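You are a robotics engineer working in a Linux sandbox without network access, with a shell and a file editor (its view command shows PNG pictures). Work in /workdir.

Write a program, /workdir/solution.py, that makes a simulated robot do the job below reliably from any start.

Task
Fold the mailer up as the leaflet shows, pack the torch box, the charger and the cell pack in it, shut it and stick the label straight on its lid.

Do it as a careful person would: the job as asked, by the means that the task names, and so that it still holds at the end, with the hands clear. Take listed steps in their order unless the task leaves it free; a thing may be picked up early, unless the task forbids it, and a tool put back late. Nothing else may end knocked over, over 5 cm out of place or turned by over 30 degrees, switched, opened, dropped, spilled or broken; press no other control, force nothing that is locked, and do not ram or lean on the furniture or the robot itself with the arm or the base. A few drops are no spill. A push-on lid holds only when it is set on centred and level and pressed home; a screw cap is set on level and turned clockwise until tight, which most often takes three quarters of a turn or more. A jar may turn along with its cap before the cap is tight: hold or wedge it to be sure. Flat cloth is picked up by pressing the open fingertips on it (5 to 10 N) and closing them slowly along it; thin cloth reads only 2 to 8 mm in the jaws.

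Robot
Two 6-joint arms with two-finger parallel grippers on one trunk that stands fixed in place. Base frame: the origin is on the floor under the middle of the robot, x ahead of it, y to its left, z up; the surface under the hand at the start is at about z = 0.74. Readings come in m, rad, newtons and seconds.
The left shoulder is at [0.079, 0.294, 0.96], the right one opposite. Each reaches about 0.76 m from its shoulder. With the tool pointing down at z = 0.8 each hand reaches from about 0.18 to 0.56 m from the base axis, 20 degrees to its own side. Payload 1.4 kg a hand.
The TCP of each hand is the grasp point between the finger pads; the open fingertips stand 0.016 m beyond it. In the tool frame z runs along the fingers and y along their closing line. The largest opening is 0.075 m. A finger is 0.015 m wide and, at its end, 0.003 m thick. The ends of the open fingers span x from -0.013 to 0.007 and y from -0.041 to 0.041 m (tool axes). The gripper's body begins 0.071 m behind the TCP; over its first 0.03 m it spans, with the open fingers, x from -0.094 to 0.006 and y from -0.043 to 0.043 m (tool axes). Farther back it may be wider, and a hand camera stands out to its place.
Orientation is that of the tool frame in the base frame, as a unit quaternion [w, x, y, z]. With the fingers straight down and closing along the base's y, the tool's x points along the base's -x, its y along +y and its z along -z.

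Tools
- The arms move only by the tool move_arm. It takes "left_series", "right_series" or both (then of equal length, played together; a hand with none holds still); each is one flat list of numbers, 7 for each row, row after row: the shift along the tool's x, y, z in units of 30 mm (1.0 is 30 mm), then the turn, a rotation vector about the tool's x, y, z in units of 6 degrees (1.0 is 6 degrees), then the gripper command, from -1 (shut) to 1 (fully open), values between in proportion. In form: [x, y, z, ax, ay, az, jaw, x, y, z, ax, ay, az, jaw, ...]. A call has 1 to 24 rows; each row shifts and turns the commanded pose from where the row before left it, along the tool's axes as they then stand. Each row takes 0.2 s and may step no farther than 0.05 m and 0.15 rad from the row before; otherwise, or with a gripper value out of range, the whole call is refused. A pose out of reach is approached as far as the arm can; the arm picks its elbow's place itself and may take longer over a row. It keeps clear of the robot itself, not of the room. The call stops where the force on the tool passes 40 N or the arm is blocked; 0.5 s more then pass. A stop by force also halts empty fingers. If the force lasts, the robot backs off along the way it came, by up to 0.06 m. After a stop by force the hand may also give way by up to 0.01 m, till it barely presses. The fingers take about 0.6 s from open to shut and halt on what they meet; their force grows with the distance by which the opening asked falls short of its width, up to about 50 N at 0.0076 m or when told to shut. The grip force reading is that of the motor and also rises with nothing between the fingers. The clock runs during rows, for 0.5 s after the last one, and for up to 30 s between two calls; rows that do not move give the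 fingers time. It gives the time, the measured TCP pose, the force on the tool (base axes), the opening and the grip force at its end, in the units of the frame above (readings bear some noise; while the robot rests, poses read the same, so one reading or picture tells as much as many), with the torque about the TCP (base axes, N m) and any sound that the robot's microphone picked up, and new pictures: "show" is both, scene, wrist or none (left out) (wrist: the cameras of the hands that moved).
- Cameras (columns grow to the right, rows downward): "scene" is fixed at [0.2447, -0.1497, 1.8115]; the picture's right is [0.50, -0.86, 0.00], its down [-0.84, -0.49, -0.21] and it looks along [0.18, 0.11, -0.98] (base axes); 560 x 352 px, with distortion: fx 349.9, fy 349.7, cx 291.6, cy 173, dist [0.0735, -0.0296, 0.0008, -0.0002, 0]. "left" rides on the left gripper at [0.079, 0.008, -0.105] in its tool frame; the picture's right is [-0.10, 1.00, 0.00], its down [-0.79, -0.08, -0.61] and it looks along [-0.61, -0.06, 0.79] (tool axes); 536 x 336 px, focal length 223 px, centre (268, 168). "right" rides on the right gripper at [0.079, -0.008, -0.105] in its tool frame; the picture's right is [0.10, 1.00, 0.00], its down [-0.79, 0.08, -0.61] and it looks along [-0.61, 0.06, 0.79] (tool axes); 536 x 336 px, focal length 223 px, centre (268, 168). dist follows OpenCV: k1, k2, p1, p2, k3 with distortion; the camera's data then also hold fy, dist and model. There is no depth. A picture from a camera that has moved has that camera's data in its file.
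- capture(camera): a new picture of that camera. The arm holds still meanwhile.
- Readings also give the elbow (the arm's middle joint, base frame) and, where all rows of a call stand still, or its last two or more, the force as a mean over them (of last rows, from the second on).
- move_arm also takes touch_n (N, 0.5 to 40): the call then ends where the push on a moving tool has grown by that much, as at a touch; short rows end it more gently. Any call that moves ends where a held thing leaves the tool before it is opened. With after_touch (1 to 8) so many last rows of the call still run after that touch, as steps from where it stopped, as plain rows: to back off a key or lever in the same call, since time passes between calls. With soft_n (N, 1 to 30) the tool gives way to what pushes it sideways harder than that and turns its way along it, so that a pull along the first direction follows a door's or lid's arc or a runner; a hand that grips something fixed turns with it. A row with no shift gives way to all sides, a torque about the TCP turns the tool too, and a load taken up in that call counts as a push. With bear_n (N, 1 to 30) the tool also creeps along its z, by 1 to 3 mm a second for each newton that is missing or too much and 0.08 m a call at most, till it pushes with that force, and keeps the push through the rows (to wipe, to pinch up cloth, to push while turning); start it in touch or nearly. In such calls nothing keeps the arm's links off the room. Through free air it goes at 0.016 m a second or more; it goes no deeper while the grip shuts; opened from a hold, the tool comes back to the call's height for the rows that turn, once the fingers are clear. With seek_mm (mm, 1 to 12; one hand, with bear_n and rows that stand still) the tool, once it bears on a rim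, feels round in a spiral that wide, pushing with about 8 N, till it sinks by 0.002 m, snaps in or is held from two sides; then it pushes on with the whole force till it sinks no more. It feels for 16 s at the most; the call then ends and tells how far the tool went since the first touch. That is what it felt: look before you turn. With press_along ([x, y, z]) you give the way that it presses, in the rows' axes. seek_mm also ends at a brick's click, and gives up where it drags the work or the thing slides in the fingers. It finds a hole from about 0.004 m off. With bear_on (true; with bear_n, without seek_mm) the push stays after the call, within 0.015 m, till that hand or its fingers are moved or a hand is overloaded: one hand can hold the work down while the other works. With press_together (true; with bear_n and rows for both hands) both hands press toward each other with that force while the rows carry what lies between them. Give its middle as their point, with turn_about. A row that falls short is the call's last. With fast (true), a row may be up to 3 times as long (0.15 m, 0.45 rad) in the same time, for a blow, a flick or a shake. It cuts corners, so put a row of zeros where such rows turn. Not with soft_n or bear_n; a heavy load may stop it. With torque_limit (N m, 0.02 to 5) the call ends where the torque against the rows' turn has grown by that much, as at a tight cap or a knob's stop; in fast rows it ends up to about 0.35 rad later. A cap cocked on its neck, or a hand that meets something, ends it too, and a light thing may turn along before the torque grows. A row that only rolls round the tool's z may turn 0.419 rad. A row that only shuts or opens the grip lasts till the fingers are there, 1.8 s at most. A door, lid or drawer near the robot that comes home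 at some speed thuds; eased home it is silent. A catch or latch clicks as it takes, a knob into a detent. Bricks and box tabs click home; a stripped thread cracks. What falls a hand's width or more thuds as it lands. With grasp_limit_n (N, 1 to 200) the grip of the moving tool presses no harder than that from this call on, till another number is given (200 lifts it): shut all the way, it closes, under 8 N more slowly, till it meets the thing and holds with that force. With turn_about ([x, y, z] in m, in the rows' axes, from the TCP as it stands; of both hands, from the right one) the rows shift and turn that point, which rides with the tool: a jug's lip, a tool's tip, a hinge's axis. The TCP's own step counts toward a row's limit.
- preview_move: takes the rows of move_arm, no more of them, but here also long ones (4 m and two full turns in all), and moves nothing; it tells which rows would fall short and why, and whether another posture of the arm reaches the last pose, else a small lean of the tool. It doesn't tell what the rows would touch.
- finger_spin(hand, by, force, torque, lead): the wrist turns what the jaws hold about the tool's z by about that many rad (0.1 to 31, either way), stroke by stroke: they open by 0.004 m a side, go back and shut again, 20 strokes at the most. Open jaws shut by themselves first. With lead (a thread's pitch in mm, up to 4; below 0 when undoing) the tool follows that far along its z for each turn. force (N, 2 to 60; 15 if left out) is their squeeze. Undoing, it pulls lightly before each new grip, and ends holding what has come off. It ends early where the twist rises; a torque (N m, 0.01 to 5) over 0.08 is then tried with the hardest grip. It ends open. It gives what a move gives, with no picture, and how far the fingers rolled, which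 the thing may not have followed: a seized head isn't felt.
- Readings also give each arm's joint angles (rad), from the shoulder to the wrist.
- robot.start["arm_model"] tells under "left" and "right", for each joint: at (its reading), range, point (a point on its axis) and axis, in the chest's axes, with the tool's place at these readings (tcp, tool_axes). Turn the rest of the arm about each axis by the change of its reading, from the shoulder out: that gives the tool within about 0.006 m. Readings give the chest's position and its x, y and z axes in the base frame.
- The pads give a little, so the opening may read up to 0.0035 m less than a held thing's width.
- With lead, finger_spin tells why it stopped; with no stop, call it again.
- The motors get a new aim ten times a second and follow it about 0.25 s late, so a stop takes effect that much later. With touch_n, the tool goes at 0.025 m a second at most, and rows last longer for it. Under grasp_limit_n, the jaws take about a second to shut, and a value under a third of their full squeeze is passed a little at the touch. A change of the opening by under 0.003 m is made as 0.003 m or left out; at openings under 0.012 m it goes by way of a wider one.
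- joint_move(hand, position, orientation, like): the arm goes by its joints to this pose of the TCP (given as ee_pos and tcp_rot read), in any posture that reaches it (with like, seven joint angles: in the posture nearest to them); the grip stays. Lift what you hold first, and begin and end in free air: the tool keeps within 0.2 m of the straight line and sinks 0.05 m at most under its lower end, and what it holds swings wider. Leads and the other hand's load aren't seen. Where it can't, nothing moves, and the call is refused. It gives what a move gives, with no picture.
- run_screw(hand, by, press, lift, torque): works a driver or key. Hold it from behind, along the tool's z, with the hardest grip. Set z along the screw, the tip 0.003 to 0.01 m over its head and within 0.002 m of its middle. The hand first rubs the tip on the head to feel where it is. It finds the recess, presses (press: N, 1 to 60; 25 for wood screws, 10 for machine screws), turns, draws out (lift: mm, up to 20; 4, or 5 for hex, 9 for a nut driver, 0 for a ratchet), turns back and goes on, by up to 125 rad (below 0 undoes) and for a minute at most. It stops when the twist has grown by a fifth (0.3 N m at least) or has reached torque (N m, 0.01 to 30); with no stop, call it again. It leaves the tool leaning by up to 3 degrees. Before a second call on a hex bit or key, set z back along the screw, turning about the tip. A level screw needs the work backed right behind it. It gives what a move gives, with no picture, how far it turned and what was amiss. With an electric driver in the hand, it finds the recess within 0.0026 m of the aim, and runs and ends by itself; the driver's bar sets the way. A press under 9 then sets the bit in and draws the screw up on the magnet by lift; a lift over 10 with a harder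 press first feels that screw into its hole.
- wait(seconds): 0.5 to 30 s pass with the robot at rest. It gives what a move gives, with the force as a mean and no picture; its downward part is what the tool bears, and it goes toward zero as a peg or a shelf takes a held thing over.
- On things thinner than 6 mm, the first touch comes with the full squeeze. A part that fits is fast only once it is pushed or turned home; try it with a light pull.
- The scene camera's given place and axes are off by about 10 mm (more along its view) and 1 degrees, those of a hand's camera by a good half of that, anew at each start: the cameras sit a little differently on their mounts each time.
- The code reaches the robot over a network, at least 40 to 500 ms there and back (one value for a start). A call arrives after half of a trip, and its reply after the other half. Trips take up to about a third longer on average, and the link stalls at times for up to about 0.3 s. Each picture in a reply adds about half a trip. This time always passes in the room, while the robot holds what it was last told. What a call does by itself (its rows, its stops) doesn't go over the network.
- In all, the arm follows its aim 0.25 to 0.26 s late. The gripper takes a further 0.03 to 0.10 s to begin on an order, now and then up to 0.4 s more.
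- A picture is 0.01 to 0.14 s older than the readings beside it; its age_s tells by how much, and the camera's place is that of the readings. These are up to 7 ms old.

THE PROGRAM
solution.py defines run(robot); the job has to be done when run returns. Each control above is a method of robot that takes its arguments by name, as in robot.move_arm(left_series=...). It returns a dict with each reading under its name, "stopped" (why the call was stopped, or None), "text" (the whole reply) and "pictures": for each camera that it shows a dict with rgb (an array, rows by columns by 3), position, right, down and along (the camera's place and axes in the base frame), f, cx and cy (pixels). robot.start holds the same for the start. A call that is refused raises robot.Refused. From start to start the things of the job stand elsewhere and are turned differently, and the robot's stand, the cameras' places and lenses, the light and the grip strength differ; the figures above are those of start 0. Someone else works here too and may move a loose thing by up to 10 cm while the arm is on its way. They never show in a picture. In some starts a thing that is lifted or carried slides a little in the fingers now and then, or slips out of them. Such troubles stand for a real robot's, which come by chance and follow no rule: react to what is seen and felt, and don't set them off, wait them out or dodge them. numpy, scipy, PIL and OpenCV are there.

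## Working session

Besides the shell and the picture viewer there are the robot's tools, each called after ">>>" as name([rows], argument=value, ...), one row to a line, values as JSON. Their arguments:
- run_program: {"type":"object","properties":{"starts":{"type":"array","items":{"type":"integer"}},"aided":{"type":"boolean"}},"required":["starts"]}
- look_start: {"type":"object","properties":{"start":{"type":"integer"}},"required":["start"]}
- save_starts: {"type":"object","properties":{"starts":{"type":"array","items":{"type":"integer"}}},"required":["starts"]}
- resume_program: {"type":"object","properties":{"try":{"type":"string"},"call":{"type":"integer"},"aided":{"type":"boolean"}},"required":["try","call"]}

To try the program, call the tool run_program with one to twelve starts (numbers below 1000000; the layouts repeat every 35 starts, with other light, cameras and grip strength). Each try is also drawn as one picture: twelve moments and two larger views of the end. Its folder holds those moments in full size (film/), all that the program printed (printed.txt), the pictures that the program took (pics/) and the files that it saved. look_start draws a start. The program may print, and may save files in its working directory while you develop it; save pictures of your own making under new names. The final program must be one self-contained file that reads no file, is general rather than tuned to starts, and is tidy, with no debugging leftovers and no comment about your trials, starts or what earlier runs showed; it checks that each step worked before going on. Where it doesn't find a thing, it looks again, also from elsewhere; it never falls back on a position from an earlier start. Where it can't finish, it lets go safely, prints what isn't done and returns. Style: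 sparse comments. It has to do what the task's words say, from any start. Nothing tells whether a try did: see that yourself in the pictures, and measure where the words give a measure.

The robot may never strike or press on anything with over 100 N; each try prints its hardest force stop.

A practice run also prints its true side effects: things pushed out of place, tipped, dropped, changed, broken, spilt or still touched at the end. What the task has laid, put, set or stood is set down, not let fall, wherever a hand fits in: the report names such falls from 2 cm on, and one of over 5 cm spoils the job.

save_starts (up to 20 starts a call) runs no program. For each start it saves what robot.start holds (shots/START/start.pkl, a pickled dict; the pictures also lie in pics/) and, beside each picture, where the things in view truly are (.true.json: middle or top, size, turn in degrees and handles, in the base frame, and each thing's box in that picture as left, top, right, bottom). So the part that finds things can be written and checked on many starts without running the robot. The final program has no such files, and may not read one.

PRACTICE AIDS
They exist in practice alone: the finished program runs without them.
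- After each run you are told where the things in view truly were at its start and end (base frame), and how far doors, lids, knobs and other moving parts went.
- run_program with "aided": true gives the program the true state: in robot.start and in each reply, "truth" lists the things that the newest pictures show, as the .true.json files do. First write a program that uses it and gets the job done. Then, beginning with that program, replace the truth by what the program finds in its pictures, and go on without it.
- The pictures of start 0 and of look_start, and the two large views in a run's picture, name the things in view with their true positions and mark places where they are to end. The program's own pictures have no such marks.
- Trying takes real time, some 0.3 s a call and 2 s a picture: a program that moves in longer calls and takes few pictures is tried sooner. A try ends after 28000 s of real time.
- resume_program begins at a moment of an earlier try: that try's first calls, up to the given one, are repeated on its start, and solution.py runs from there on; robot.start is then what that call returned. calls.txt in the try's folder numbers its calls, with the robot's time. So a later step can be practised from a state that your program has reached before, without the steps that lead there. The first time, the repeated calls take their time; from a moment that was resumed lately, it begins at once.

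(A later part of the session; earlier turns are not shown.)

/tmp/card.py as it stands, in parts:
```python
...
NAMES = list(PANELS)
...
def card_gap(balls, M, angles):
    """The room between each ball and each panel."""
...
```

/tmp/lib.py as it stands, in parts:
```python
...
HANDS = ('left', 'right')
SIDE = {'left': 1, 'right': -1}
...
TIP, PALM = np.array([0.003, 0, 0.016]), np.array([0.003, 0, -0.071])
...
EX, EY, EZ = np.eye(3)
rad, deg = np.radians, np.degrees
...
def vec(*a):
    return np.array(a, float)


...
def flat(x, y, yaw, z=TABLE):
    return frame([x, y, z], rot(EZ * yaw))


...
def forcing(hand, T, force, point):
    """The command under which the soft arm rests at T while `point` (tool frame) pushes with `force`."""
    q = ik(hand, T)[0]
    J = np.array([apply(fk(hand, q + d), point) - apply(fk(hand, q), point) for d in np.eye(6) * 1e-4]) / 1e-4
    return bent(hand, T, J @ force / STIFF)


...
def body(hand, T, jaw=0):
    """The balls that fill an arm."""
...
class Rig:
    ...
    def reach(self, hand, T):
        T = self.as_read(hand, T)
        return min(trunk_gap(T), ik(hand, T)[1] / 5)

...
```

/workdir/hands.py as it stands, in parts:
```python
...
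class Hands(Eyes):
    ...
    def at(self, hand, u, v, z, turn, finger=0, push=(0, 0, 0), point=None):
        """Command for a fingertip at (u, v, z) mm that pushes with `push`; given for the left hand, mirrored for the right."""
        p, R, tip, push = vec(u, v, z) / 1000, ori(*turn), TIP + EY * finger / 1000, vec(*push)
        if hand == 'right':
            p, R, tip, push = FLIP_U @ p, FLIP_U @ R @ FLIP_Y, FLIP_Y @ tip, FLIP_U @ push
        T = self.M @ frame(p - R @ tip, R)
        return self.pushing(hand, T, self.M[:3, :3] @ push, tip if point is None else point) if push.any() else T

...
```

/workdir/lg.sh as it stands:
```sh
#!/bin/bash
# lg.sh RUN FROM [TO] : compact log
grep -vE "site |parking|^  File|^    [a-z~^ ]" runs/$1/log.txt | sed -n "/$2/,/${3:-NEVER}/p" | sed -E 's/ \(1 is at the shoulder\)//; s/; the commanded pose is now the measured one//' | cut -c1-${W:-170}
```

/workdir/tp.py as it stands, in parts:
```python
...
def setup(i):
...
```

```bash
cd /workdir && ls runs | tail -12 && W=190 ./lg.sh 102_start9 '== front' 
```

```text
100_start4
100_start9
101_start1
101_start17
101_start4
101_start7
101_start9
102_start1
102_start17
102_start4
102_start7
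102_start9
== front #177 t=268 real=590 cpu=23
#180 B l tip -53 74 17 F -1 -1 3 w0.0 | F=88 B=30 eLB=172 wL=15 (349 80 -89)
   look #183 q0.79/248 dM 1 0 -0.7
#183 off | F=88 eLB=90 wL=15 (348 81 -89)
#187 F l tip -59 -56 35 F -2 4 -0 w0.0 | F=91 B=46 eLF=170 eLB=90 (341 77 -88)
   look #190 q0.82/213 dM -0 0 -0.7
#190 off | F=91 B=46 eLF=89 eLB=90 (341 77 -88)
#195 taken l tip -62 -61 34 F -1 -1 1 w2.6 | = (340 77 -88)
#203 B r tip 51 75 19 F 4 -2 1 w0.0 | F=89 B=40 eLF=89 eLB=90 eRB=172 (372 240 -87)
   look #206 q0.83/224 dM 0 2 -0.9
#206 off | F=89 eLF=89 eLB=90 eRB=90 (372 240 -87)
#210 F r tip 64 -53 33 F -1 4 -1 w0.0 | F=90 eLF=89 eRF=171 eLB=90 eRB=90 (370 240 -88)
   look #213 q0.79/201 dM 0 2 -0.6
#213 off | F=90 eLF=89 eRF=90 eLB=90 eRB=90 (370 240 -88)
#213 ears | = (370 240 -88)
== ears #213 t=336 real=905 cpu=25
   look #219 q0.85/326 dM 1 1 -0.3
#224 ear held r tip 95 50 23 F 1 -1 -1 w2.0 | F=90 B=46 eLF=89 eRF=90 eLB=90 eRB=89 (410 94 -104)
#225 swung r tip 93 40 17 F 2 -2 8 w2.3 | F=91 B=79 eLF=89 eRF=91 eLB=90 eRB=89 floor=3 (411 94 -104)
   look #229 q0.71/124 dM 2 0 -0.2
#229 palm r tip 94 37 14 F 2 1 21 w2.0 | F=91 B=79 eLF=89 eRF=90 eLB=90 eRB=89 floor=3 (411 95 -104)
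   look #233 q0.68/223 dM -0 -1 -0.2
#238 ear held r tip 93 44 23 F -0 1 1 w2.0 | F=90 B=63 eLF=89 eRF=89 eLB=90 eRB=89 (409 94 -105)
#239 swung r tip 93 34 16 F -1 -1 3 w2.0 | F=91 B=86 eLF=89 eRF=89 eLB=90 eRB=89 floor=2 (409 94 -105)
   look #243 q0.65/102 dM 1 -0 -0.0
#243 palm r tip 94 33 15 F -1 1 15 w2.0 | F=92 B=87 eLF=89 eRF=89 eLB=90 eRB=89 wL=15 floor=2 (409 95 -105)
#244 upright | = (409 95 -105)
== upright #244 t=383 real=1111 cpu=28
#247 tilted l tip -261 -9 13 F 3 -2 1 w0.0 | Ro=6 F=92 B=87 eLF=89 eRF=89 eRB=89 floor=6 (407 95 -104)
#248 in l tip -205 -11 11 F -3 3 -1 w0.0 | Ro=6 F=92 B=87 eLF=89 eRF=89 eLB=90 eRB=89 floor=6 (407 95 -104)
   look #252 q0.78/175 dM 2 -0 -0.3
#252 up l tip -164 -3 63 F -1 -0 0 w70.0 | Li=5 Lt=5 Lo=60 B=86 eLF=89 eRF=89 eLB=90 eRB=89 floor=2 (408 95 -104)
#253 62 l tip -82 -10 75 F -4 2 -1 w70.0 | Li=13 Lt=27 Lo=90 Ro=2 B=86 eLF=92 eRF=89 eLB=92 eRB=89 wL=14 floor=2 (410 92 -106)
#254 45 l tip -75 -10 63 F -5 2 1 w62.0 | Li=13 Lt=58 Lo=90 B=86 eLF=92 eRF=89 eLB=92 eRB=89 wL=14 floor=2 (410 92 -106)
#255 25 l tip -71 -9 54 F -6 3 2 w54.8 | Li=30 Lt=67 Lo=90 F=92 B=86 eLF=90 eRF=88 eLB=90 eRB=88 floor=2 (410 92 -106)
   ! #256 stopped in row 3 (left hand): the held thing left the tool
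#256 0 l tip -74 -5 48 F 1 0 1 w47.5 | Li=52 Lt=66 Lo=90 F=90 B=86 eLF=90 eRF=87 eLB=90 eRB=88 floor=3 (412 91 -106)
#257 pinch l tip -88 -7 27 F -0 -3 4 w22.4 | Li=65 Lt=96 Lo=89 F=90 B=86 eLF=90 eRF=86 eLB=90 eRB=88 floor=3 (413 91 -106)
#258 pinch l tip -89 -7 27 F -1 -3 4 w22.1 | Li=66 Lt=96 Lo=89 F=90 B=86 eLF=90 eRF=86 eLB=90 eRB=88 floor=3 (413 91 -106)
#259 pinch l tip -88 -7 27 F 0 -2 4 w22.1 | = (413 91 -106)
#260 lean l tip -85 26 27 F -1 -5 7 w22.8 | Li=70 Lt=92 Lo=89 F=90 eLF=90 eRF=81 eLB=90 eRB=84 floor=3 (431 81 -112)
#261 pinch l tip -86 27 28 F -2 -5 7 w17.8 | Li=92 Lt=76 Lo=90 F=90 eLF=90 eRF=81 eLB=90 eRB=84 floor=3 (431 81 -113)
#262 pinch l tip -88 28 28 F -2 -2 5 w10.6 | Li=110 Lt=69 Lo=90 F=90 eLF=90 eRF=81 eLB=90 eRB=84 floor=3 (431 80 -113)
#263 pinch l tip -89 28 28 F -1 -6 5 w9.9 | Li=110 Lt=70 Lo=90 eLF=90 eRF=81 eLB=90 eRB=84 floor=3 (431 80 -113)
   ! #264 heard: click, click
#264 palm 8 l tip -88 30 19 F -0 -4 11 w10.6 | Li=100 Lt=80 Lo=90 eLF=90 eRF=81 eLB=90 eRB=84 floor=3 (431 80 -113)
   look #268 q0.55/102 dM 2 -3 0.5 eRF+8 eRB+4
#268 locked 2 | Li=99 Lt=80 Lo=90 B=86 eLF=90 eRF=82 eRB=84 wL=14 floor=3 (426 85 -111)
#268 l tip -95 2 83 F -0 1 -2 w39.6 | = (426 85 -111)
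== left #268 t=424 real=1295 cpu=30
#272 hold l tip -96 -7 26 F 0 -2 0 w8.9 | Li=100 Lt=81 Lo=90 F=90 B=86 eLF=90 eRF=82 eRB=84 floor=3 (424 87 -111)
#279 tilted r tip 261 -9 14 F 1 0 0 w0.0 | Li=100 Lt=81 Lo=90 F=90 B=87 eLF=90 wL=14 floor=8 (472 179 -110)
#280 in r tip 206 -11 12 F 2 0 1 w0.0 | Li=100 Lt=81 Lo=90 F=90 B=87 eLF=90 eRF=78 eRB=85 wL=14 floor=8 (472 179 -110)
   look #284 q0.71/165 dM -1 3 -0.8 B+4 eRF-5
#284 up r tip 166 -11 64 F 1 1 3 w69.6 | Li=100 Lt=81 Lo=90 Ri=5 Rt=6 Ro=57 F=88 B=87 eLF=90 eRF=86 eLB=90 eRB=86 wL=14 floor=2 (475 182 -109)
#285 62 r tip 78 -8 87 F 4 -0 0 w69.6 | Li=100 Lt=81 Lo=90 Ri=13 Rt=18 Ro=90 F=88 eLF=90 eRF=90 eLB=90 eRB=90 wL=14 floor=2 (476 185 -109)
#286 45 r tip 69 -7 74 F 4 1 0 w61.7 | Li=100 Lt=81 Lo=90 Ri=14 Rt=41 Ro=90 F=88 eLF=90 eRF=90 eLB=90 eRB=90 wL=14 (477 189 -108)
#287 25 r tip 65 -8 62 F 6 -1 2 w54.8 | Li=100 Lt=81 Lo=90 Ri=13 Rt=68 Ro=90 F=88 eLF=90 eRF=90 eLB=90 eRB=90 wL=14 (477 189 -108)
#288 0 r tip 69 -7 46 F -5 1 4 w36.6 | Li=100 Lt=81 Lo=90 Ri=22 Rt=100 Ro=90 F=88 eLF=90 eRF=90 eLB=90 eRB=90 wL=14 (478 191 -108)
#289 pinch r tip 86 -7 38 F 0 -1 4 w18.2 | Li=100 Lt=81 Lo=90 Ri=60 Rt=99 Ro=90 F=88 eLF=90 eRF=90 eLB=90 eRB=90 wL=14 (477 190 -108)
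#290 pinch r tip 86 -7 38 F 0 -1 3 w18.2 | = (477 190 -108)
#291 pinch r tip 87 -7 38 F 1 -1 4 w18.2 | Li=100 Lt=81 Lo=90 Ri=61 Rt=99 Ro=90 F=88 eLF=90 eRF=90 eLB=90 eRB=90 wL=14 (477 190 -108)
#292 lean r tip 85 13 39 F -0 -4 5 w18.5 | Li=100 Lt=81 Lo=90 Ri=61 Rt=99 Ro=90 F=88 eLF=90 eRF=90 eLB=90 eRB=90 wL=14 floor=2 (491 188 -105)
#293 pinch r tip 85 13 39 F 1 -5 5 w18.2 | Li=100 Lt=81 Lo=90 Ri=63 Rt=97 Ro=90 F=88 eLF=90 eRF=90 eLB=90 eRB=90 wL=14 floor=2 (491 188 -105)
#294 pinch r tip 85 13 39 F 0 -4 6 w18.2 | Li=100 Lt=81 Lo=90 Ri=63 Rt=96 Ro=90 F=88 eLF=90 eRF=90 eLB=90 eRB=90 wL=14 floor=2 (491 188 -105)
#295 pinch r tip 85 13 39 F 2 -5 6 w18.2 | Li=100 Lt=81 Lo=90 Ri=64 Rt=96 Ro=90 F=88 eLF=90 eRF=90 eLB=90 eRB=90 wL=14 floor=2 (491 188 -105)
#296 palm 8 r tip 85 14 35 F 4 -6 13 w18.8 | Li=100 Lt=81 Lo=90 Ri=64 Rt=96 Ro=90 F=88 eLF=90 eRF=90 eLB=90 eRB=90 wL=14 (491 189 -105)
#297 palm 18 r tip 85 15 29 F 2 -6 20 w20.1 | Li=100 Lt=81 Lo=90 Ri=63 Rt=97 Ro=90 F=88 eLF=90 eRF=90 eLB=90 eRB=90 wL=14 floor=2 (491 189 -105)
   ! #298 stopped in row 10 (right hand): the arm was blocked
#298 palm 26 r tip 79 21 23 F -2 -1 1 w24.1 | Li=100 Lt=81 Lo=90 Ri=64 Rt=97 Ro=89 F=88 B=87 eLF=90 eRF=90 eLB=90 eRB=90 wL=14 (494 190 -105)
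   look #302 q0.52/77 dM 3 4 -1.2 Ri+57 Rt+12 Ro+27
#302 locked 0 | Li=100 Lt=81 Lo=90 Ri=41 Rt=70 Ro=62 F=88 eLF=90 eRF=89 eLB=90 eRB=88 wL=14 (490 185 -106)
Traceback (most recent call last):
<run_path>.Stuck: could not lock a side wall
```

```bash
cd /workdir && ls runs/102_start9 runs/102_start9/film | head -50; cat runs/102_start9/calls.txt | sed -n '225,246p' | cut -c1-200; nproc; uptime
```

```text
runs/102_start9:
calib.pkl
calls.txt
ck_back.pkl
ck_ears.pkl
ck_front.pkl
ck_left.pkl
ck_parked.pkl
ck_survey.pkl
ck_upright.pkl
film
film.png
log.txt
looks.pkl
pics
printed.txt
solution.py

runs/102_start9/film:
00_0s.png
01_31s.png
02_75s.png
03_98s.png
04_132s.png
05_165s.png
06_236s.png
07_310s.png
08_362s.png
09_395s.png
10_459s.png
11_494s.png
225 359.3 s move_arm
226 361.5 s move_arm
227 361.6 s capture
228 361.8 s capture
229 362.0 s capture
230 365.2 s move_arm
231 365.4 s capture
232 365.5 s capture
233 365.7 s capture
234 368.5 s move_arm
235 369.6 s move_arm
236 371.2 s move_arm
237 372.0 s move_arm
238 374.6 s move_arm
239 377.1 s move_arm
240 379.3 s move_arm
241 379.4 s capture
242 379.6 s capture
243 379.7 s capture
244 382.6 s move_arm
245 387.8 s move_arm
246 388.8 s move_arm
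2
 23:15:46 up 15:35,  0 users,  load average: 0.03, 0.04, 0.06
```

```bash
cd /workdir && for s in 1 7; do echo "--- $s"; W=170 ./lg.sh 102_start$s '== survey' | head -75; done
```

```text
--- 1
== survey #8 t=13 real=28 cpu=3
#8 grasp r 0.0247 tip 93 -82 207 F -1 3 2 w75.0 | = (411 55 -83)
#10 hover cell pack (302 -256 100) off 0 0 -0 | = (411 55 -83)
#15 pick cell pack [-2.27 -0.511 4.87] 0.0517 | = (411 55 -83)
#26 found cell pack (306 -268 130) off -1 -2 -2 | = (411 55 -83)
#26 grasp l 0.0247 tip -502 -126 223 F 0 -0 0 w75.0 | = (411 55 -83)
#29 hover charger (598 309 -18) off 4 -2 -1 | = (411 55 -83)
#33 pick charger [-1.18 -2.47 4.64] 0.0312 | = (411 55 -83)
#43 found charger (547 375 98) off 4 7 -0 | = (411 55 -83)
#43 parked | = (411 55 -83)
== parked #43 t=93 real=187 cpu=13
#43 stroke 1 0.025 (380 50 -90) | = (411 55 -83)
   look #49 q0.88/426 dM 0 -1 0.0
   look #57 q0.89/452 dM -1 -1 0.2
#57 slid (380 50 -90) | = (405 56 -86)
#57 stroke 1 0.025 (380 50 -90) | = (405 56 -86)
   look #63 q0.88/422 dM -1 -1 0.2
   look #71 q0.90/455 dM -0 -1 0.8
#71 slid (380 50 -90) | = (403 57 -87)
   look #78 q0.88/386 dM -1 -2 0.7
#81 pin r tip 24 20 -3 F -1 0 18 w0.0 | = (403 57 -87)
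   look #88 q0.90/276 dM -1 -1 0.7
#88 ear l -0.2735 tip -142 84 47 F 1 2 -1 w70.0 | eLB=19 (403 57 -87)
#93 grip l 1.316 tip -106 93 12 F 0 8 -0 w2.2 | eLB=47 (403 57 -87)
#96 swung | B=20 eLB=25 (403 57 -87)
#98 flat l tip -137 78 8 F -1 -1 2 w0.0 | B=14 (403 57 -87)
   look #103 q0.90/395 dM -1 -1 0.7
#103 raised | B=14 eLB=9 (403 57 -87)
   look #110 q0.83/315 dM -0 -2 0.9
#113 pin r tip 47 -43 -2 F 2 -2 20 w0.0 | = (404 58 -87)
#114 in l tip -94 206 4 F -3 5 -2 w0.0 | B=20 eLB=9 wL=2 (407 54 -91)
#115 135 l tip -59 -2 89 F -2 6 5 w0.0 | B=135 wL=14 (414 47 -98)
   look #120 q0.73/263 dM -1 -1 0.7 wL-7
#120 back | B=65 eLB=8 wL=14 (414 47 -98)
#120 back | = (414 47 -98)
== back #120 t=223 real=488 cpu=19
   look #129 q0.90/397 dM -0 1 0.4
#129 over | eLB=8 wL=14 floor=58 (415 47 -98)
#134 grip r tip 62 -22 134 F 0 1 -1 w2.6 | B=57 floor=57 (416 47 -98)
#135 over 9 r tip 57 -30 31 F -3 5 1 w2.6 | F=124 B=56 (410 40 -87)
#138 down r tip 60 -59 37 F -1 1 1 w2.6 | F=89 B=56 (402 36 -88)
   look #141 q0.89/395 dM -1 -0 0.3
#141 front | = (402 36 -88)
== front #141 t=271 real=601 cpu=21
   ! #143 left hand : row 1 (row 1: joint 4 at its end; short by 0.006 m and 0.052 rad)
#146 B l tip -53 71 20 F -2 -2 4 w0.0 | F=89 B=37 eLB=172 wL=14 (400 33 -89)
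   look #149 q0.89/281 dM -0 -0 -0.0
#149 off | F=89 eLB=91 wL=14 (400 33 -88)
#153 F l tip -61 -54 34 F -1 4 1 w0.0 | F=90 eLF=171 eLB=91 (397 31 -87)
   look #156 q0.87/251 dM 0 -0 0.7
#156 off | F=90 eLF=91 eLB=91 (398 31 -88)
#161 taken l tip -62 -63 34 F -0 -0 -0 w2.6 | = (398 31 -88)
#170 B r tip 55 78 20 F 5 -3 5 w0.0 | F=90 B=31 eLF=91 eRB=172 (397 81 -86)
   look #173 q0.86/201 dM 0 -0 0.2 eRB+4
#173 off | F=90 eLF=91 eLB=91 eRB=91 (397 81 -86)
#177 F r tip 60 -53 34 F 0 4 -1 w0.0 | F=91 eLF=91 eRF=171 eLB=91 eRB=91 (395 80 -88)
   look #180 q0.89/205 dM -0 -1 1.1
#180 off | F=91 eLF=91 eRF=91 eLB=91 eRB=91 (396 81 -88)
#180 ears | = (396 81 -88)
== ears #180 t=354 real=960 cpu=24
   look #186 q0.86/340 dM -1 0 0.1
#191 ear held r tip 94 51 25 F 0 -2 -1 w2.2 | F=89 B=46 eLF=91 eRF=90 eRB=89 (461 54 -89)
#192 swung r tip 91 42 20 F 0 1 8 w2.2 | F=90 B=78 eLF=91 eRF=90 eLB=91 eRB=90 floor=4 (464 56 -90)
   look #196 q0.67/121 dM 0 1 0.9
#196 palm r tip 92 36 16 F -0 1 16 w2.2 | = (464 56 -90)
   look #200 q0.85/257 dM 0 -1 0.4
#204 ear held r tip 94 42 21 F 1 -1 1 w2.2 | F=88 B=63 eLF=91 eRF=89 eRB=90 (462 54 -90)
#205 swung r tip 91 39 20 F 1 -0 9 w2.2 | F=90 B=79 eLF=91 eRF=90 eLB=91 eRB=91 floor=3 (465 56 -90)
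   look #209 q0.78/141 dM 1 0 0.9
#209 palm r tip 91 35 16 F -0 1 17 w2.2 | F=90 B=79 eLF=91 eRF=89 eLB=91 eRB=90 floor=3 (465 56 -90)
   look #213 q0.78/238 dM -0 -1 0.2
#216 ear held r tip 94 42 22 F 1 -1 1 w2.2 | F=88 B=63 eLF=91 eRF=86 eRB=90 (463 54 -90)
#217 swung r tip 92 41 22 F 2 1 7 w2.2 | F=91 B=74 eLF=91 eRF=85 eLB=90 eRB=90 floor=3 (464 55 -90)
   look #221 q0.86/148 dM 1 -0 0.7
#221 palm r tip 91 37 18 F 0 1 17 w2.2 | F=91 B=74 eLF=91 eRF=84 eLB=90 eRB=90 floor=2 (464 56 -90)
--- 7
== survey #8 t=13 real=25 cpu=3
#8 grasp l 0.02485 tip -389 -348 221 F 1 -0 0 w74.9 | = (445 86 -103)
#11 hover charger (391 351 155) off -4 -0 -3 | = (445 86 -103)
#15 pick charger [1.15 3.35 5.59] 0.0312 | = (445 86 -103)
#25 found charger (353 358 -46) off -3 -3 -1 | = (445 86 -103)
#25 grasp l 0.02455 tip -243 -215 193 F 0 -0 -1 w42.2 | = (445 86 -103)
#28 hover torch box (614 356 42) off -1 2 0 | = (445 86 -103)
#32 pick torch box [2.9 3.71 4.34] 0.0389 | = (445 86 -103)
#42 found torch box (543 373 98) off -2 -3 1 | = (445 86 -103)
#42 parked | = (445 86 -103)
== parked #42 t=85 real=164 cpu=12
#42 stroke 1 0.0241 (380 50 -90) | = (445 86 -103)
   look #49 q0.86/434 dM 0 -0 -0.0
   look #57 q0.88/432 dM 1 -0 0.4
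#57 slid (380 50 -90) | = (408 78 -98)
#57 stroke 1 0.0241 (380 50 -90) | = (408 78 -98)
   look #63 q0.85/396 dM 0 -0 0.4
   look #71 q0.87/434 dM 1 -0 0.4
#71 slid (380 50 -90) | = (393 68 -92)
#71 stroke 1 0.0241 (380 50 -90) | = (393 68 -92)
   look #76 q0.86/398 dM 0 -0 0.4
   look #84 q0.86/427 dM 0 -0 -0.0
#84 slid (380 50 -90) | = (388 63 -90)
   look #91 q0.82/290 dM -1 -1 -0.2
#94 pin r tip 25 23 -4 F 0 -0 20 w0.0 | = (389 65 -90)
   look #101 q0.86/190 dM -0 0 -0.2
#101 ear l 0.3092 tip -141 84 47 F 0 -0 -1 w70.3 | eLB=18 (389 65 -90)
#106 grip l 4.023 tip -105 94 17 F -0 -7 2 w2.4 | eLB=48 (389 65 -90)
#109 swung | B=20 eLB=26 (389 65 -90)
#111 flat l tip -137 81 8 F 0 -0 2 w0.0 | B=14 (389 65 -90)
   look #116 q0.86/295 dM -1 -1 -0.3
#116 raised | B=14 eLB=9 (389 65 -90)
   look #122 q0.84/316 dM -1 0 -0.0
#125 pin r tip 47 -43 -3 F 4 -1 20 w0.0 | = (390 65 -90)
#126 in l tip -95 205 4 F -3 -1 1 w0.0 | B=20 eLB=9 wL=2 (392 62 -94)
#127 135 l tip -62 -1 86 F -4 7 3 w0.0 | B=136 lid=3 eLB=-3 eRB=-4 wL=13 (400 53 -101)
   ! #128 left hand : row 13 (row 13: the arm can't take that pose from this posture; short by 0.019 m and 0.0 rad)
   ! #129 left hand : row 1 (row 1: the arm can't take that pose from this posture; short by 0.022 m and 0.0 rad)
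   ! #130 left hand : row 1 (row 1: the arm can't take that pose from this posture; short by 0.022 m and 0.0 rad)
   look #134 q0.80/272 dM -1 -1 0.4
#134 back | B=66 eLB=8 wL=13 (400 53 -101)
#134 back | = (400 53 -101)
== back #134 t=242 real=543 cpu=20
   look #144 q0.89/409 dM -1 0 0.1
#144 over | eLB=8 wL=13 floor=59 (402 53 -101)
#149 grip r tip 62 -18 133 F 1 -2 -0 w2.6 | B=58 floor=58 (402 54 -101)
#150 over 9 r tip 58 -32 30 F 1 -1 1 w2.6 | F=123 B=57 (394 47 -84)
#153 down r tip 60 -60 36 F -1 0 -0 w2.6 | F=89 B=57 (386 42 -85)
   look #156 q0.80/356 dM -2 -1 0.2
#156 front | = (386 42 -85)
== front #156 t=295 real=645 cpu=23
#160 B l tip -54 72 16 F -1 -2 3 w0.0 | F=89 B=32 eLB=172 wL=13 (385 41 -85)
   look #163 q0.78/224 dM -1 0 -0.0
#163 off | F=89 eLB=91 wL=13 (385 41 -85)
#167 F l tip -60 -56 35 F -1 5 0 w0.0 | F=90 eLF=172 eLB=91 (381 39 -84)
   look #170 q0.86/231 dM -1 0 0.6
#170 off | F=90 eLF=91 eLB=91 (381 39 -85)
#174 taken l tip -63 -63 33 F -0 1 -0 w2.6 | = (381 39 -85)
#180 B r tip 57 78 15 F 2 -1 4 w0.0 | F=88 B=28 eLF=91 eRB=172 (387 67 -86)
   look #183 q0.80/244 dM -1 -1 0.2
#183 off | F=88 eLF=91 eLB=91 eRB=92 (387 66 -87)
#187 F r tip 63 -56 32 F -0 4 -0 w0.0 | F=90 eLF=91 eRF=170 eLB=91 eRB=92 (381 67 -89)
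   look #190 q0.82/200 dM -2 1 -0.2
#190 off | F=90 eLF=91 eRF=91 eLB=91 eRB=92 (380 66 -88)
#190 ears | = (380 66 -88)
== ears #190 t=370 real=976 cpu=25
   look #196 q0.86/384 dM -2 1 0.3
#201 ear held r tip 94 49 23 F -0 0 1 w2.4 | F=90 B=45 eLF=91 eRF=91 eRB=88 (445 64 -88)
#202 swung r tip 93 41 19 F 1 1 8 w2.4 | F=92 B=77 eLF=91 eRF=90 eLB=91 eRB=89 floor=6 (448 65 -89)
   look #206 q0.63/151 dM -1 1 0.0 B+6 floor-5
#206 palm r tip 93 36 15 F -1 3 16 w2.2 | F=92 B=76 eLF=91 eRF=90 eLB=91 eRB=89 floor=6 (448 65 -89)
   look #210 q0.82/298 dM -2 -1 -0.1
#214 ear held r tip 94 44 22 F -0 -0 1 w2.2 | F=89 B=62 eLF=91 eRF=88 eRB=90 (447 64 -89)
#215 swung r tip 92 40 20 F 1 -1 4 w2.4 | F=90 B=80 eLF=91 eRF=89 eLB=91 eRB=90 floor=2 (448 65 -89)
   look #219 q0.78/179 dM -1 1 0.6
```

```bash
cd /workdir && cat tp.py tp2.py pr.sh; sed -n 1,30p dry2.py; W=170 ./lg.sh 102_start4 '== front' | head -40
```

```text
# planner on the 35 layouts with true places
exec(open('dev.py').read())
for f in ('world.py','eyes.py','hands.py','sites.py'): exec(compile(open(f).read(),f,'exec'))
LAY=pickle.load(open('layouts.pkl','rb'))
class F:
    def __init__(s,st): s.start=st
def fmt(P): return '(%.0f %.0f %.0f)'%(*P[:2,3]*1000,deg(heading(P)))
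def say(j,*a,**k):
    if a[0]=='site' and (a[4]<.015 or a[5]>.003): print(a[1],fmt(a[2]),'%.0f/%.0f'%(a[4]*1000,a[5]*1000),end=' ')
Rig.say=say
def setup(i):
    j=Sites(F(pickle.load(open(f'shots/{i}/start.pkl','rb')))); P,T=LAY[i]
    j.foot=round((apply(P,[0,-.08,0])[0])/.05)*.05; j.things['leaflet']=flat(j.foot+.2,0,0)
    g=lambda n: flat(*T[n]['centre'][:2],rad(T[n]['yaw']))
    j.M=g('mailer'); j.angle={n:0 for n in NAMES}
    for n in ITEMS: j.things[n]=g(n)
    j.things['feeder']=g('label')@frame(EY*LABEL_OFFSET); j.wall=min(-.5,min(j.things[n][1,3] for n in ITEMS+('feeder',))-.11); j.level=TABLE+.005
    j.bare=(PLAN[...,1]<max(.45,max(j.things[n][1,3] for n in ITEMS)+.06,j.things['feeder'][1,3]+.8))
    return j
if __name__=='__main__':
  for i in map(int,sys.argv[1:]):
    j=setup(i); t=time.process_time(); print(i,j.foot,end=' ')
    out=[]
    def park(name,keep):
        Q=j.parking(name,keep)
        if Q is None: out.append('stay'); return
        P=j.things[name]; m=max(j.best_grasp(name,[P,e],grasps((20,35,5,-10,50),(0,10,-10),(90,-90,0,180)[:4 if name[1]=='e' else 2]))[0] for e in (Q,Q@flat(0,0,np.pi,0)))
        mm=min([*block_gap(keep,Q,SIZE[name])]); out.append('%s %s>%s m%.0f g%.0f'%(name[:2],fmt(P),fmt(Q),mm*1000,m*1000) if min(m,mm)<.012 else 'move'); j.things[name]=Q
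    j.park=park; j.plan()
    w=j.strokes(j.sites['flat']); c=card_balls(np.eye(4),{})
    print(*out,*[fmt(M)+'%.0f'%(1000*j.crowding(placed(M,c))) for M in w[:-1] if j.crowding(placed(M,c))>0])
exec(open('tp.py').read().split("if __name__")[0])
def say(j,*a,**k):
    if a[0]=='site' and (a[4]<.015 or a[5]>.003): print(a[1],fmt(a[2]),'%.0f/%.0f'%(a[4]*1000,a[5]*1000),end=' ')
    if a[0]=='stroke': print('[%.2f m%.0f %s]'%(a[1],a[2]*1000,fmt(a[3])),end='')
Rig.say=say
for i in map(int,sys.argv[1:]):
    j=setup(i); print(i,end=' ')
    def park(name,keep):
        Q=j.parking(name,keep)
        if Q is not None: j.things[name]=Q
    j.park=park; j.plan(); t=time.process_time()
    for k in range(10):
        if spread(j.M,j.sites['flat'])<.01: break
        j.M=j.stroke(j.sites['flat'])[1]
    print(' t%.1f'%(time.process_time()-t))
#!/bin/bash
# runs stdin as a probe
cat > p_.py; python p_.py; rm -f p_.py
# collects the poses of each stage in the mailer's frame -> poses.pkl
exec(open('dev.py').read())
for f in ('world.py','eyes.py','hands.py'): exec(compile(open(f).read(),f,'exec'))
exec(compile(open('sites.py').read(),'sites.py','exec'))
exec(compile(open('job.py').read()+open('job2.py').read(),'job','exec'))
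import traceback
POSES=[]
class Dry(Job):
    def __init__(s):
        s.flaws={h:np.zeros(12) for h in HANDS}; s.cmd={h:aside(h) for h in HANDS}; s.jaw={h:.075 for h in HANDS}; s.M=flat(.4,.05,-np.pi/2); s.angle={n:0 for n in NAMES}
        s.sites={k:s.M for k in STAGES}; s.last=dict(stopped=None); s.clicks=0; s.load={h:NOTHING for h in HANDS}; s.things={'feeder':flat(.5,-.3,-np.pi/2)}; s.robot=s; s.truth={}
    def pose(s,h): return s.true.get(h,s.cmd[h]) 
    true={}; rest={}
    def pushing(s,h,T,F,point=TIP):
        s.rest[h]=T; return forcing(h,T,F*(.7 if norm(F)<21 else .85),point)
    def width(s,h): return 0.003
    def wait(s,t): pass
    def play(s,paths,**o):
        st=[f.name for f in traceback.extract_stack() if f.filename=='job']
        for h,p in paths.items():
            for T,j in p: POSES.append((st,h,inv(s.M)@T,j,dict(s.angle)))
            s.cmd[h],s.jaw[h]=p[-1]; s.true[h]=s.rest.pop(h,None) if h in s.rest else p[-1][0] if p[-1][0][2,3]>.745 else raised(p[-1][0],.757-p[-1][0][2,3])
        return s.last
    def travel(s,h,T,jaw=None,exact=True):
        s.play({h:[(T,s.jaw[h] if jaw is None else jaw)]})
        if not exact: POSES.pop()
    def look(s,c=None,shift=0,**e): s.angle.update({k:v[0] for k,v in e.items()})
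    def follow(s): pass
    def slide(s,g): pass
    def hover(s,*a): return True
== front #237 t=437 real=982 cpu=35
   ! #239 left hand : row 1 (row 1: joint 4 at its end; short by 0.006 m and 0.052 rad)
   ! #240 left hand : row 1 (row 1: joint 4 at its end; short by 0.004 m and 0.035 rad)
#243 B l tip -52 72 19 F -1 -2 3 w0.0 | F=89 B=36 eLB=172 wL=14 (373 28 -93)
   look #246 q0.70/207 dM -2 0 0.1
#246 off | F=89 eLB=91 wL=14 (372 28 -93)
#250 F l tip -60 -55 36 F -1 2 -2 w0.0 | F=90 B=46 eLF=171 eLB=91 (367 27 -92)
   look #253 q0.80/191 dM 1 -0 -0.1 eLF-4
#253 off | F=91 eLF=90 eLB=91 (367 27 -92)
#257 taken l tip -63 -62 34 F -0 0 1 w2.6 | = (366 27 -92)
#265 B r tip 57 119 68 F 5 -0 3 w0.0 | F=89 eLF=90 eLB=90 wR=113 (404 253 -74)
   look #268 q0.52/140 dM 1 -1 0.4 eRB+88 wR-57
#268 off | F=90 eLF=90 wR=58 (395 227 -84)
#272 B r tip 57 70 19 F 7 -5 2 w0.0 | F=90 B=43 lid=21 eLF=90 eRB=172 wR=59 (394 228 -83)
   look #275 q0.62/157 dM 2 -1 0.7
#275 off | F=90 eLF=90 eRB=91 wR=59 (393 227 -84)
#279 F r tip 61 -57 32 F -3 6 -1 w0.0 | F=90 eLF=90 eRF=169 eLB=90 eRB=91 (389 224 -85)
   look #282 q0.63/150 dM 1 -1 0.1
#282 off | F=90 eLF=90 eRF=90 eLB=90 eRB=91 wR=59 (389 223 -85)
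#282 ears | = (389 223 -85)
== ears #282 t=537 real=1442 cpu=38
   look #288 q0.66/206 dM 0 -0 0.9 B+15 lid-20
#293 ear held r tip 97 44 24 F -0 -1 2 w34.6 | F=89 B=38 eLF=90 eRF=90 eLB=90 eRB=91 wR=68 (442 98 -94)
   look #297 q0.78/220 dM -0 -0 0.7
#301 ear held r tip 97 45 25 F 1 -2 1 w34.6 | F=89 B=38 eLF=90 eRF=90 eRB=91 wR=66 (442 95 -94)
   look #305 q0.79/236 dM -0 -1 0.2
#308 ear held r tip 97 46 26 F -1 1 2 w34.6 | F=88 B=36 eLF=90 eRF=90 eRB=91 wR=66 (442 93 -94)
   look #312 q0.81/238 dM 0 -1 0.2
Traceback (most recent call last):
<run_path>.Stuck: could not set the back wall upright
```

```bash
cd /workdir && ls old old/v1 && sed -n 1,400p old/v1/job.py | grep -n "def " | head -80
```

```text
old:
card.py
e1.py
e10.py
e11.py
e12.py
e13.py
e14.py
e2.py
e3.py
e4.py
e5.py
e6.py
e7.py
e8.py
e9.py
fitc.py
fitk.py
job.py
job_089.py
job_096.py
kin0.py
lib.py
v1
v2
v3
v4

old/v1:
card.py
job.py
lib.py
see.py
world.py
xl.py
9:    def __init__(self, robot):
14:    def look(self, show='both'):
25:    def at(self, hand, u, v, z, turn, finger=0, push=(0, 0, 0)):
32:    def settle(self, hand, T, tries=2, within=0.002):
40:    def track(self, hand, T, jaw=None, limit=0.06, **options):
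47:    def adopt(self, hand, T):
53:    def tip(self, hand, finger=0):
57:    def go(self, hand, way, **options):
60:    def land(self, hand, u, v, turn, finger=0):
65:    def pin(self, hand, u, v, turn, force=20):
70:    def unpin(self, hand, rise=0.04):
74:    def lift_ear(self, hand, name, v):
85:    def raise_back(self):
101:    def fold_back(self):
111:        def arc(a):
124:    def fold_front(self, home):
129:        def lid(a, n=5, u=-20):
132:        def hold(tilt, bend, r=34):
150:    def press_front(self):
156:        def arc(a, r=47, force=4.5):
163:    def hold(self, hand):
175:    def let_go(self, hand, jaw=0.04):
179:    def ear_way(self, hand, wall, psi, rho=38):
188:    def fold_ears(self, hand):
200:    def nudge_back(self, hand):
209:    def follow(self):
213:    def roll_side(self, hand):
221:        def up(a, r=70, force=3):
231:        def roll(lean, jaw, z, force=4, u=-100):
248:    def lock(self, hand):
266:    def hold_side(self, hand, z=25):
275:    def carry(self, goal):
282:    def riding(self, hand, panel, G, **angles):
286:    def fold_wings(self):
289:        def pose(hand, wing, lid, rise=0):
304:    def tuck_grasp(self, tuck, lid, rise=0):
307:    def take_tuck(self):
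314:    def fold_tuck(self):
319:    def shut_lid(self):
322:        def astride(lid, depth, jaw, behind=0, tilt=0, force=0, along=0):
326:        def crease(tuck, force, behind, r=40, tilt=22):
330:        def vee(lid, force):
347:    def item(self, name):
353:    def grasp_for(self, hand, P, leans, sides=(0,)):
364:    def pick(self, hand, name, P, G):
381:    def put(self, hand, name, P, held, height, shove=0):
396:    def pack(self, hand, name, u, shove=0):
```

```bash
cd /workdir && ./pr.sh <<'E'
exec(open('tp.py').read().split("if __name__")[0])
j=setup(1)
for x0,y0 in ((.45,.05),(.42,.05),(.41,.094),(.47,.18)):
  j.M=flat(x0,y0,-np.pi/2 if y0==.05 else rad(-104))
  print(x0,y0)
  for hand in HANDS:
    n=hand[0].upper()
    out=[]
    def show(tag,T,Tc,jaw,ang):
        g=card_gap(body(hand,T,jaw/1000),j.M,{'B':88,'F':90,'lid':5,'wL':14,'wR':14,'eLB':90,'eLF':90,'eRB':90,'eRF':90,**ang}).min(0)
        k=[NAMES.index(a) for a in ('lid','wL','wR','B','tuck')]
        out.append('%s r%.0f g%.0f z%.0f'%(tag,j.reach(hand,Tc)*1000,g[k].min()*1000,(body(hand,T,jaw/1000)[26:,2]-body(hand,T,jaw/1000)[26:,3]).min()*1000-740))
    for a,r,jaw,lean in ((3.5,160,0,25),(6,105,0,25),(35,100,0,30),(65,100,70,35)):
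        T=j.at(hand,-101-r*np.cos(rad(a)),20,2+r*np.sin(rad(a)),(90,lean,-60),-jaw/2); show('u%d'%a,T,T,jaw,{})
    for side,lean,jaw,z,u,f,d in ((62,35,70,36,-135,0,0),(62,35,70,38,-100,4,1),(45,38,62,38,-100,4,4),(25,44,55,35,-100,4,7),(10,48,48,28,-100,3,9),(0,50,38,22,-100,2,10),(0,50,26,20,-100,1,8)):
        T=j.at(hand,u,22,z,(90,lean,-side),jaw/2); show('%d'%side,T,forcing(hand,T,j.M[:3,:3]@vec(f*SIDE[hand],0,-d),TIP),jaw,{})
    T=j.at(hand,-95,22,14,(90,50,0)); 
    for f in (18,30): show('p%d'%f,T,forcing(hand,T,-EZ*f,PALM),8,{})
    print(' ',n,' | '.join(out))
E
```

```text
0.45 0.05
  L u3 r88 g159 z16 | u6 r94 g114 z17 | u35 r104 g70 z62 | u65 r121 g25 z63 | 62 r134 g6 z65 | 62 r133 g3 z67 | 45 r120 g4 z83 | 25 r100 g15 z70 | 10 r90 g22 z48 | 0 r86 g28 z32 | 0 r94 g29 z30 | p18 r70 g28 z24 | p30 r30 g28 z24
  R u3 r104 g159 z16 | u6 r121 g114 z17 | u35 r142 g70 z62 | u65 r135 g25 z63 | 62 r121 g6 z65 | 62 r120 g3 z67 | 45 r120 g4 z83 | 25 r102 g15 z70 | 10 r94 g22 z48 | 0 r91 g28 z32 | 0 r98 g29 z30 | p18 r76 g28 z24 | p30 r39 g28 z24
0.42 0.05
  L u3 r87 g159 z16 | u6 r92 g114 z17 | u35 r102 g70 z62 | u65 r108 g25 z63 | 62 r110 g6 z65 | 62 r103 g3 z67 | 45 r91 g4 z83 | 25 r72 g15 z70 | 10 r62 g22 z48 | 0 r59 g28 z32 | 0 r66 g29 z30 | p18 r44 g28 z24 | p30 r6 g28 z24
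  R u3 r102 g159 z16 | u6 r120 g114 z17 | u35 r114 g70 z62 | u65 r108 g25 z63 | 62 r102 g6 z65 | 62 r102 g3 z67 | 45 r91 g4 z83 | 25 r74 g15 z70 | 10 r66 g22 z48 | 0 r64 g28 z32 | 0 r70 g29 z30 | p18 r50 g28 z24 | p30 r16 g28 z24
0.41 0.094
  L u3 r29 g159 z16 | u6 r84 g114 z17 | u35 r83 g70 z62 | u65 r83 g25 z63 | 62 r84 g6 z65 | 62 r89 g3 z67 | 45 r110 g4 z83 | 25 r83 g15 z70 | 10 r68 g22 z48 | 0 r63 g28 z32 | 0 r74 g29 z30 | p18 r55 g28 z24 | p30 r13 g28 z24
  R u3 r34 g159 z16 | u6 r37 g114 z17 | u35 r49 g70 z62 | u65 r38 g25 z63 | 62 r47 g6 z65 | 62 r63 g3 z67 | 45 r61 g4 z83 | 25 r53 g15 z70 | 10 r49 g22 z48 | 0 r47 g28 z32 | 0 r50 g29 z30 | p18 r31 g28 z24 | p30 r4 g28 z24
0.47 0.18
  L u3 r-94 g159 z16 | u6 r-40 g114 z17 | u35 r13 g70 z62 | u65 r68 g25 z63 | 62 r73 g6 z65 | 62 r73 g3 z67 | 45 r130 g4 z83 | 25 r143 g15 z70 | 10 r124 g22 z48 | 0 r116 g28 z32 | 0 r130 g29 z30 | p18 r108 g28 z24 | p30 r61 g28 z24
  R u3 r72 g159 z16 | u6 r84 g114 z17 | u35 r102 g70 z62 | u65 r97 g25 z63 | 62 r107 g6 z65 | 62 r123 g3 z67 | 45 r118 g4 z83 | 25 r110 g15 z70 | 10 r89 g22 z48 | 0 r57 g28 z32 | 0 r64 g29 z30 | p18 r79 g28 z24 | p30 r57 g28 z24
```

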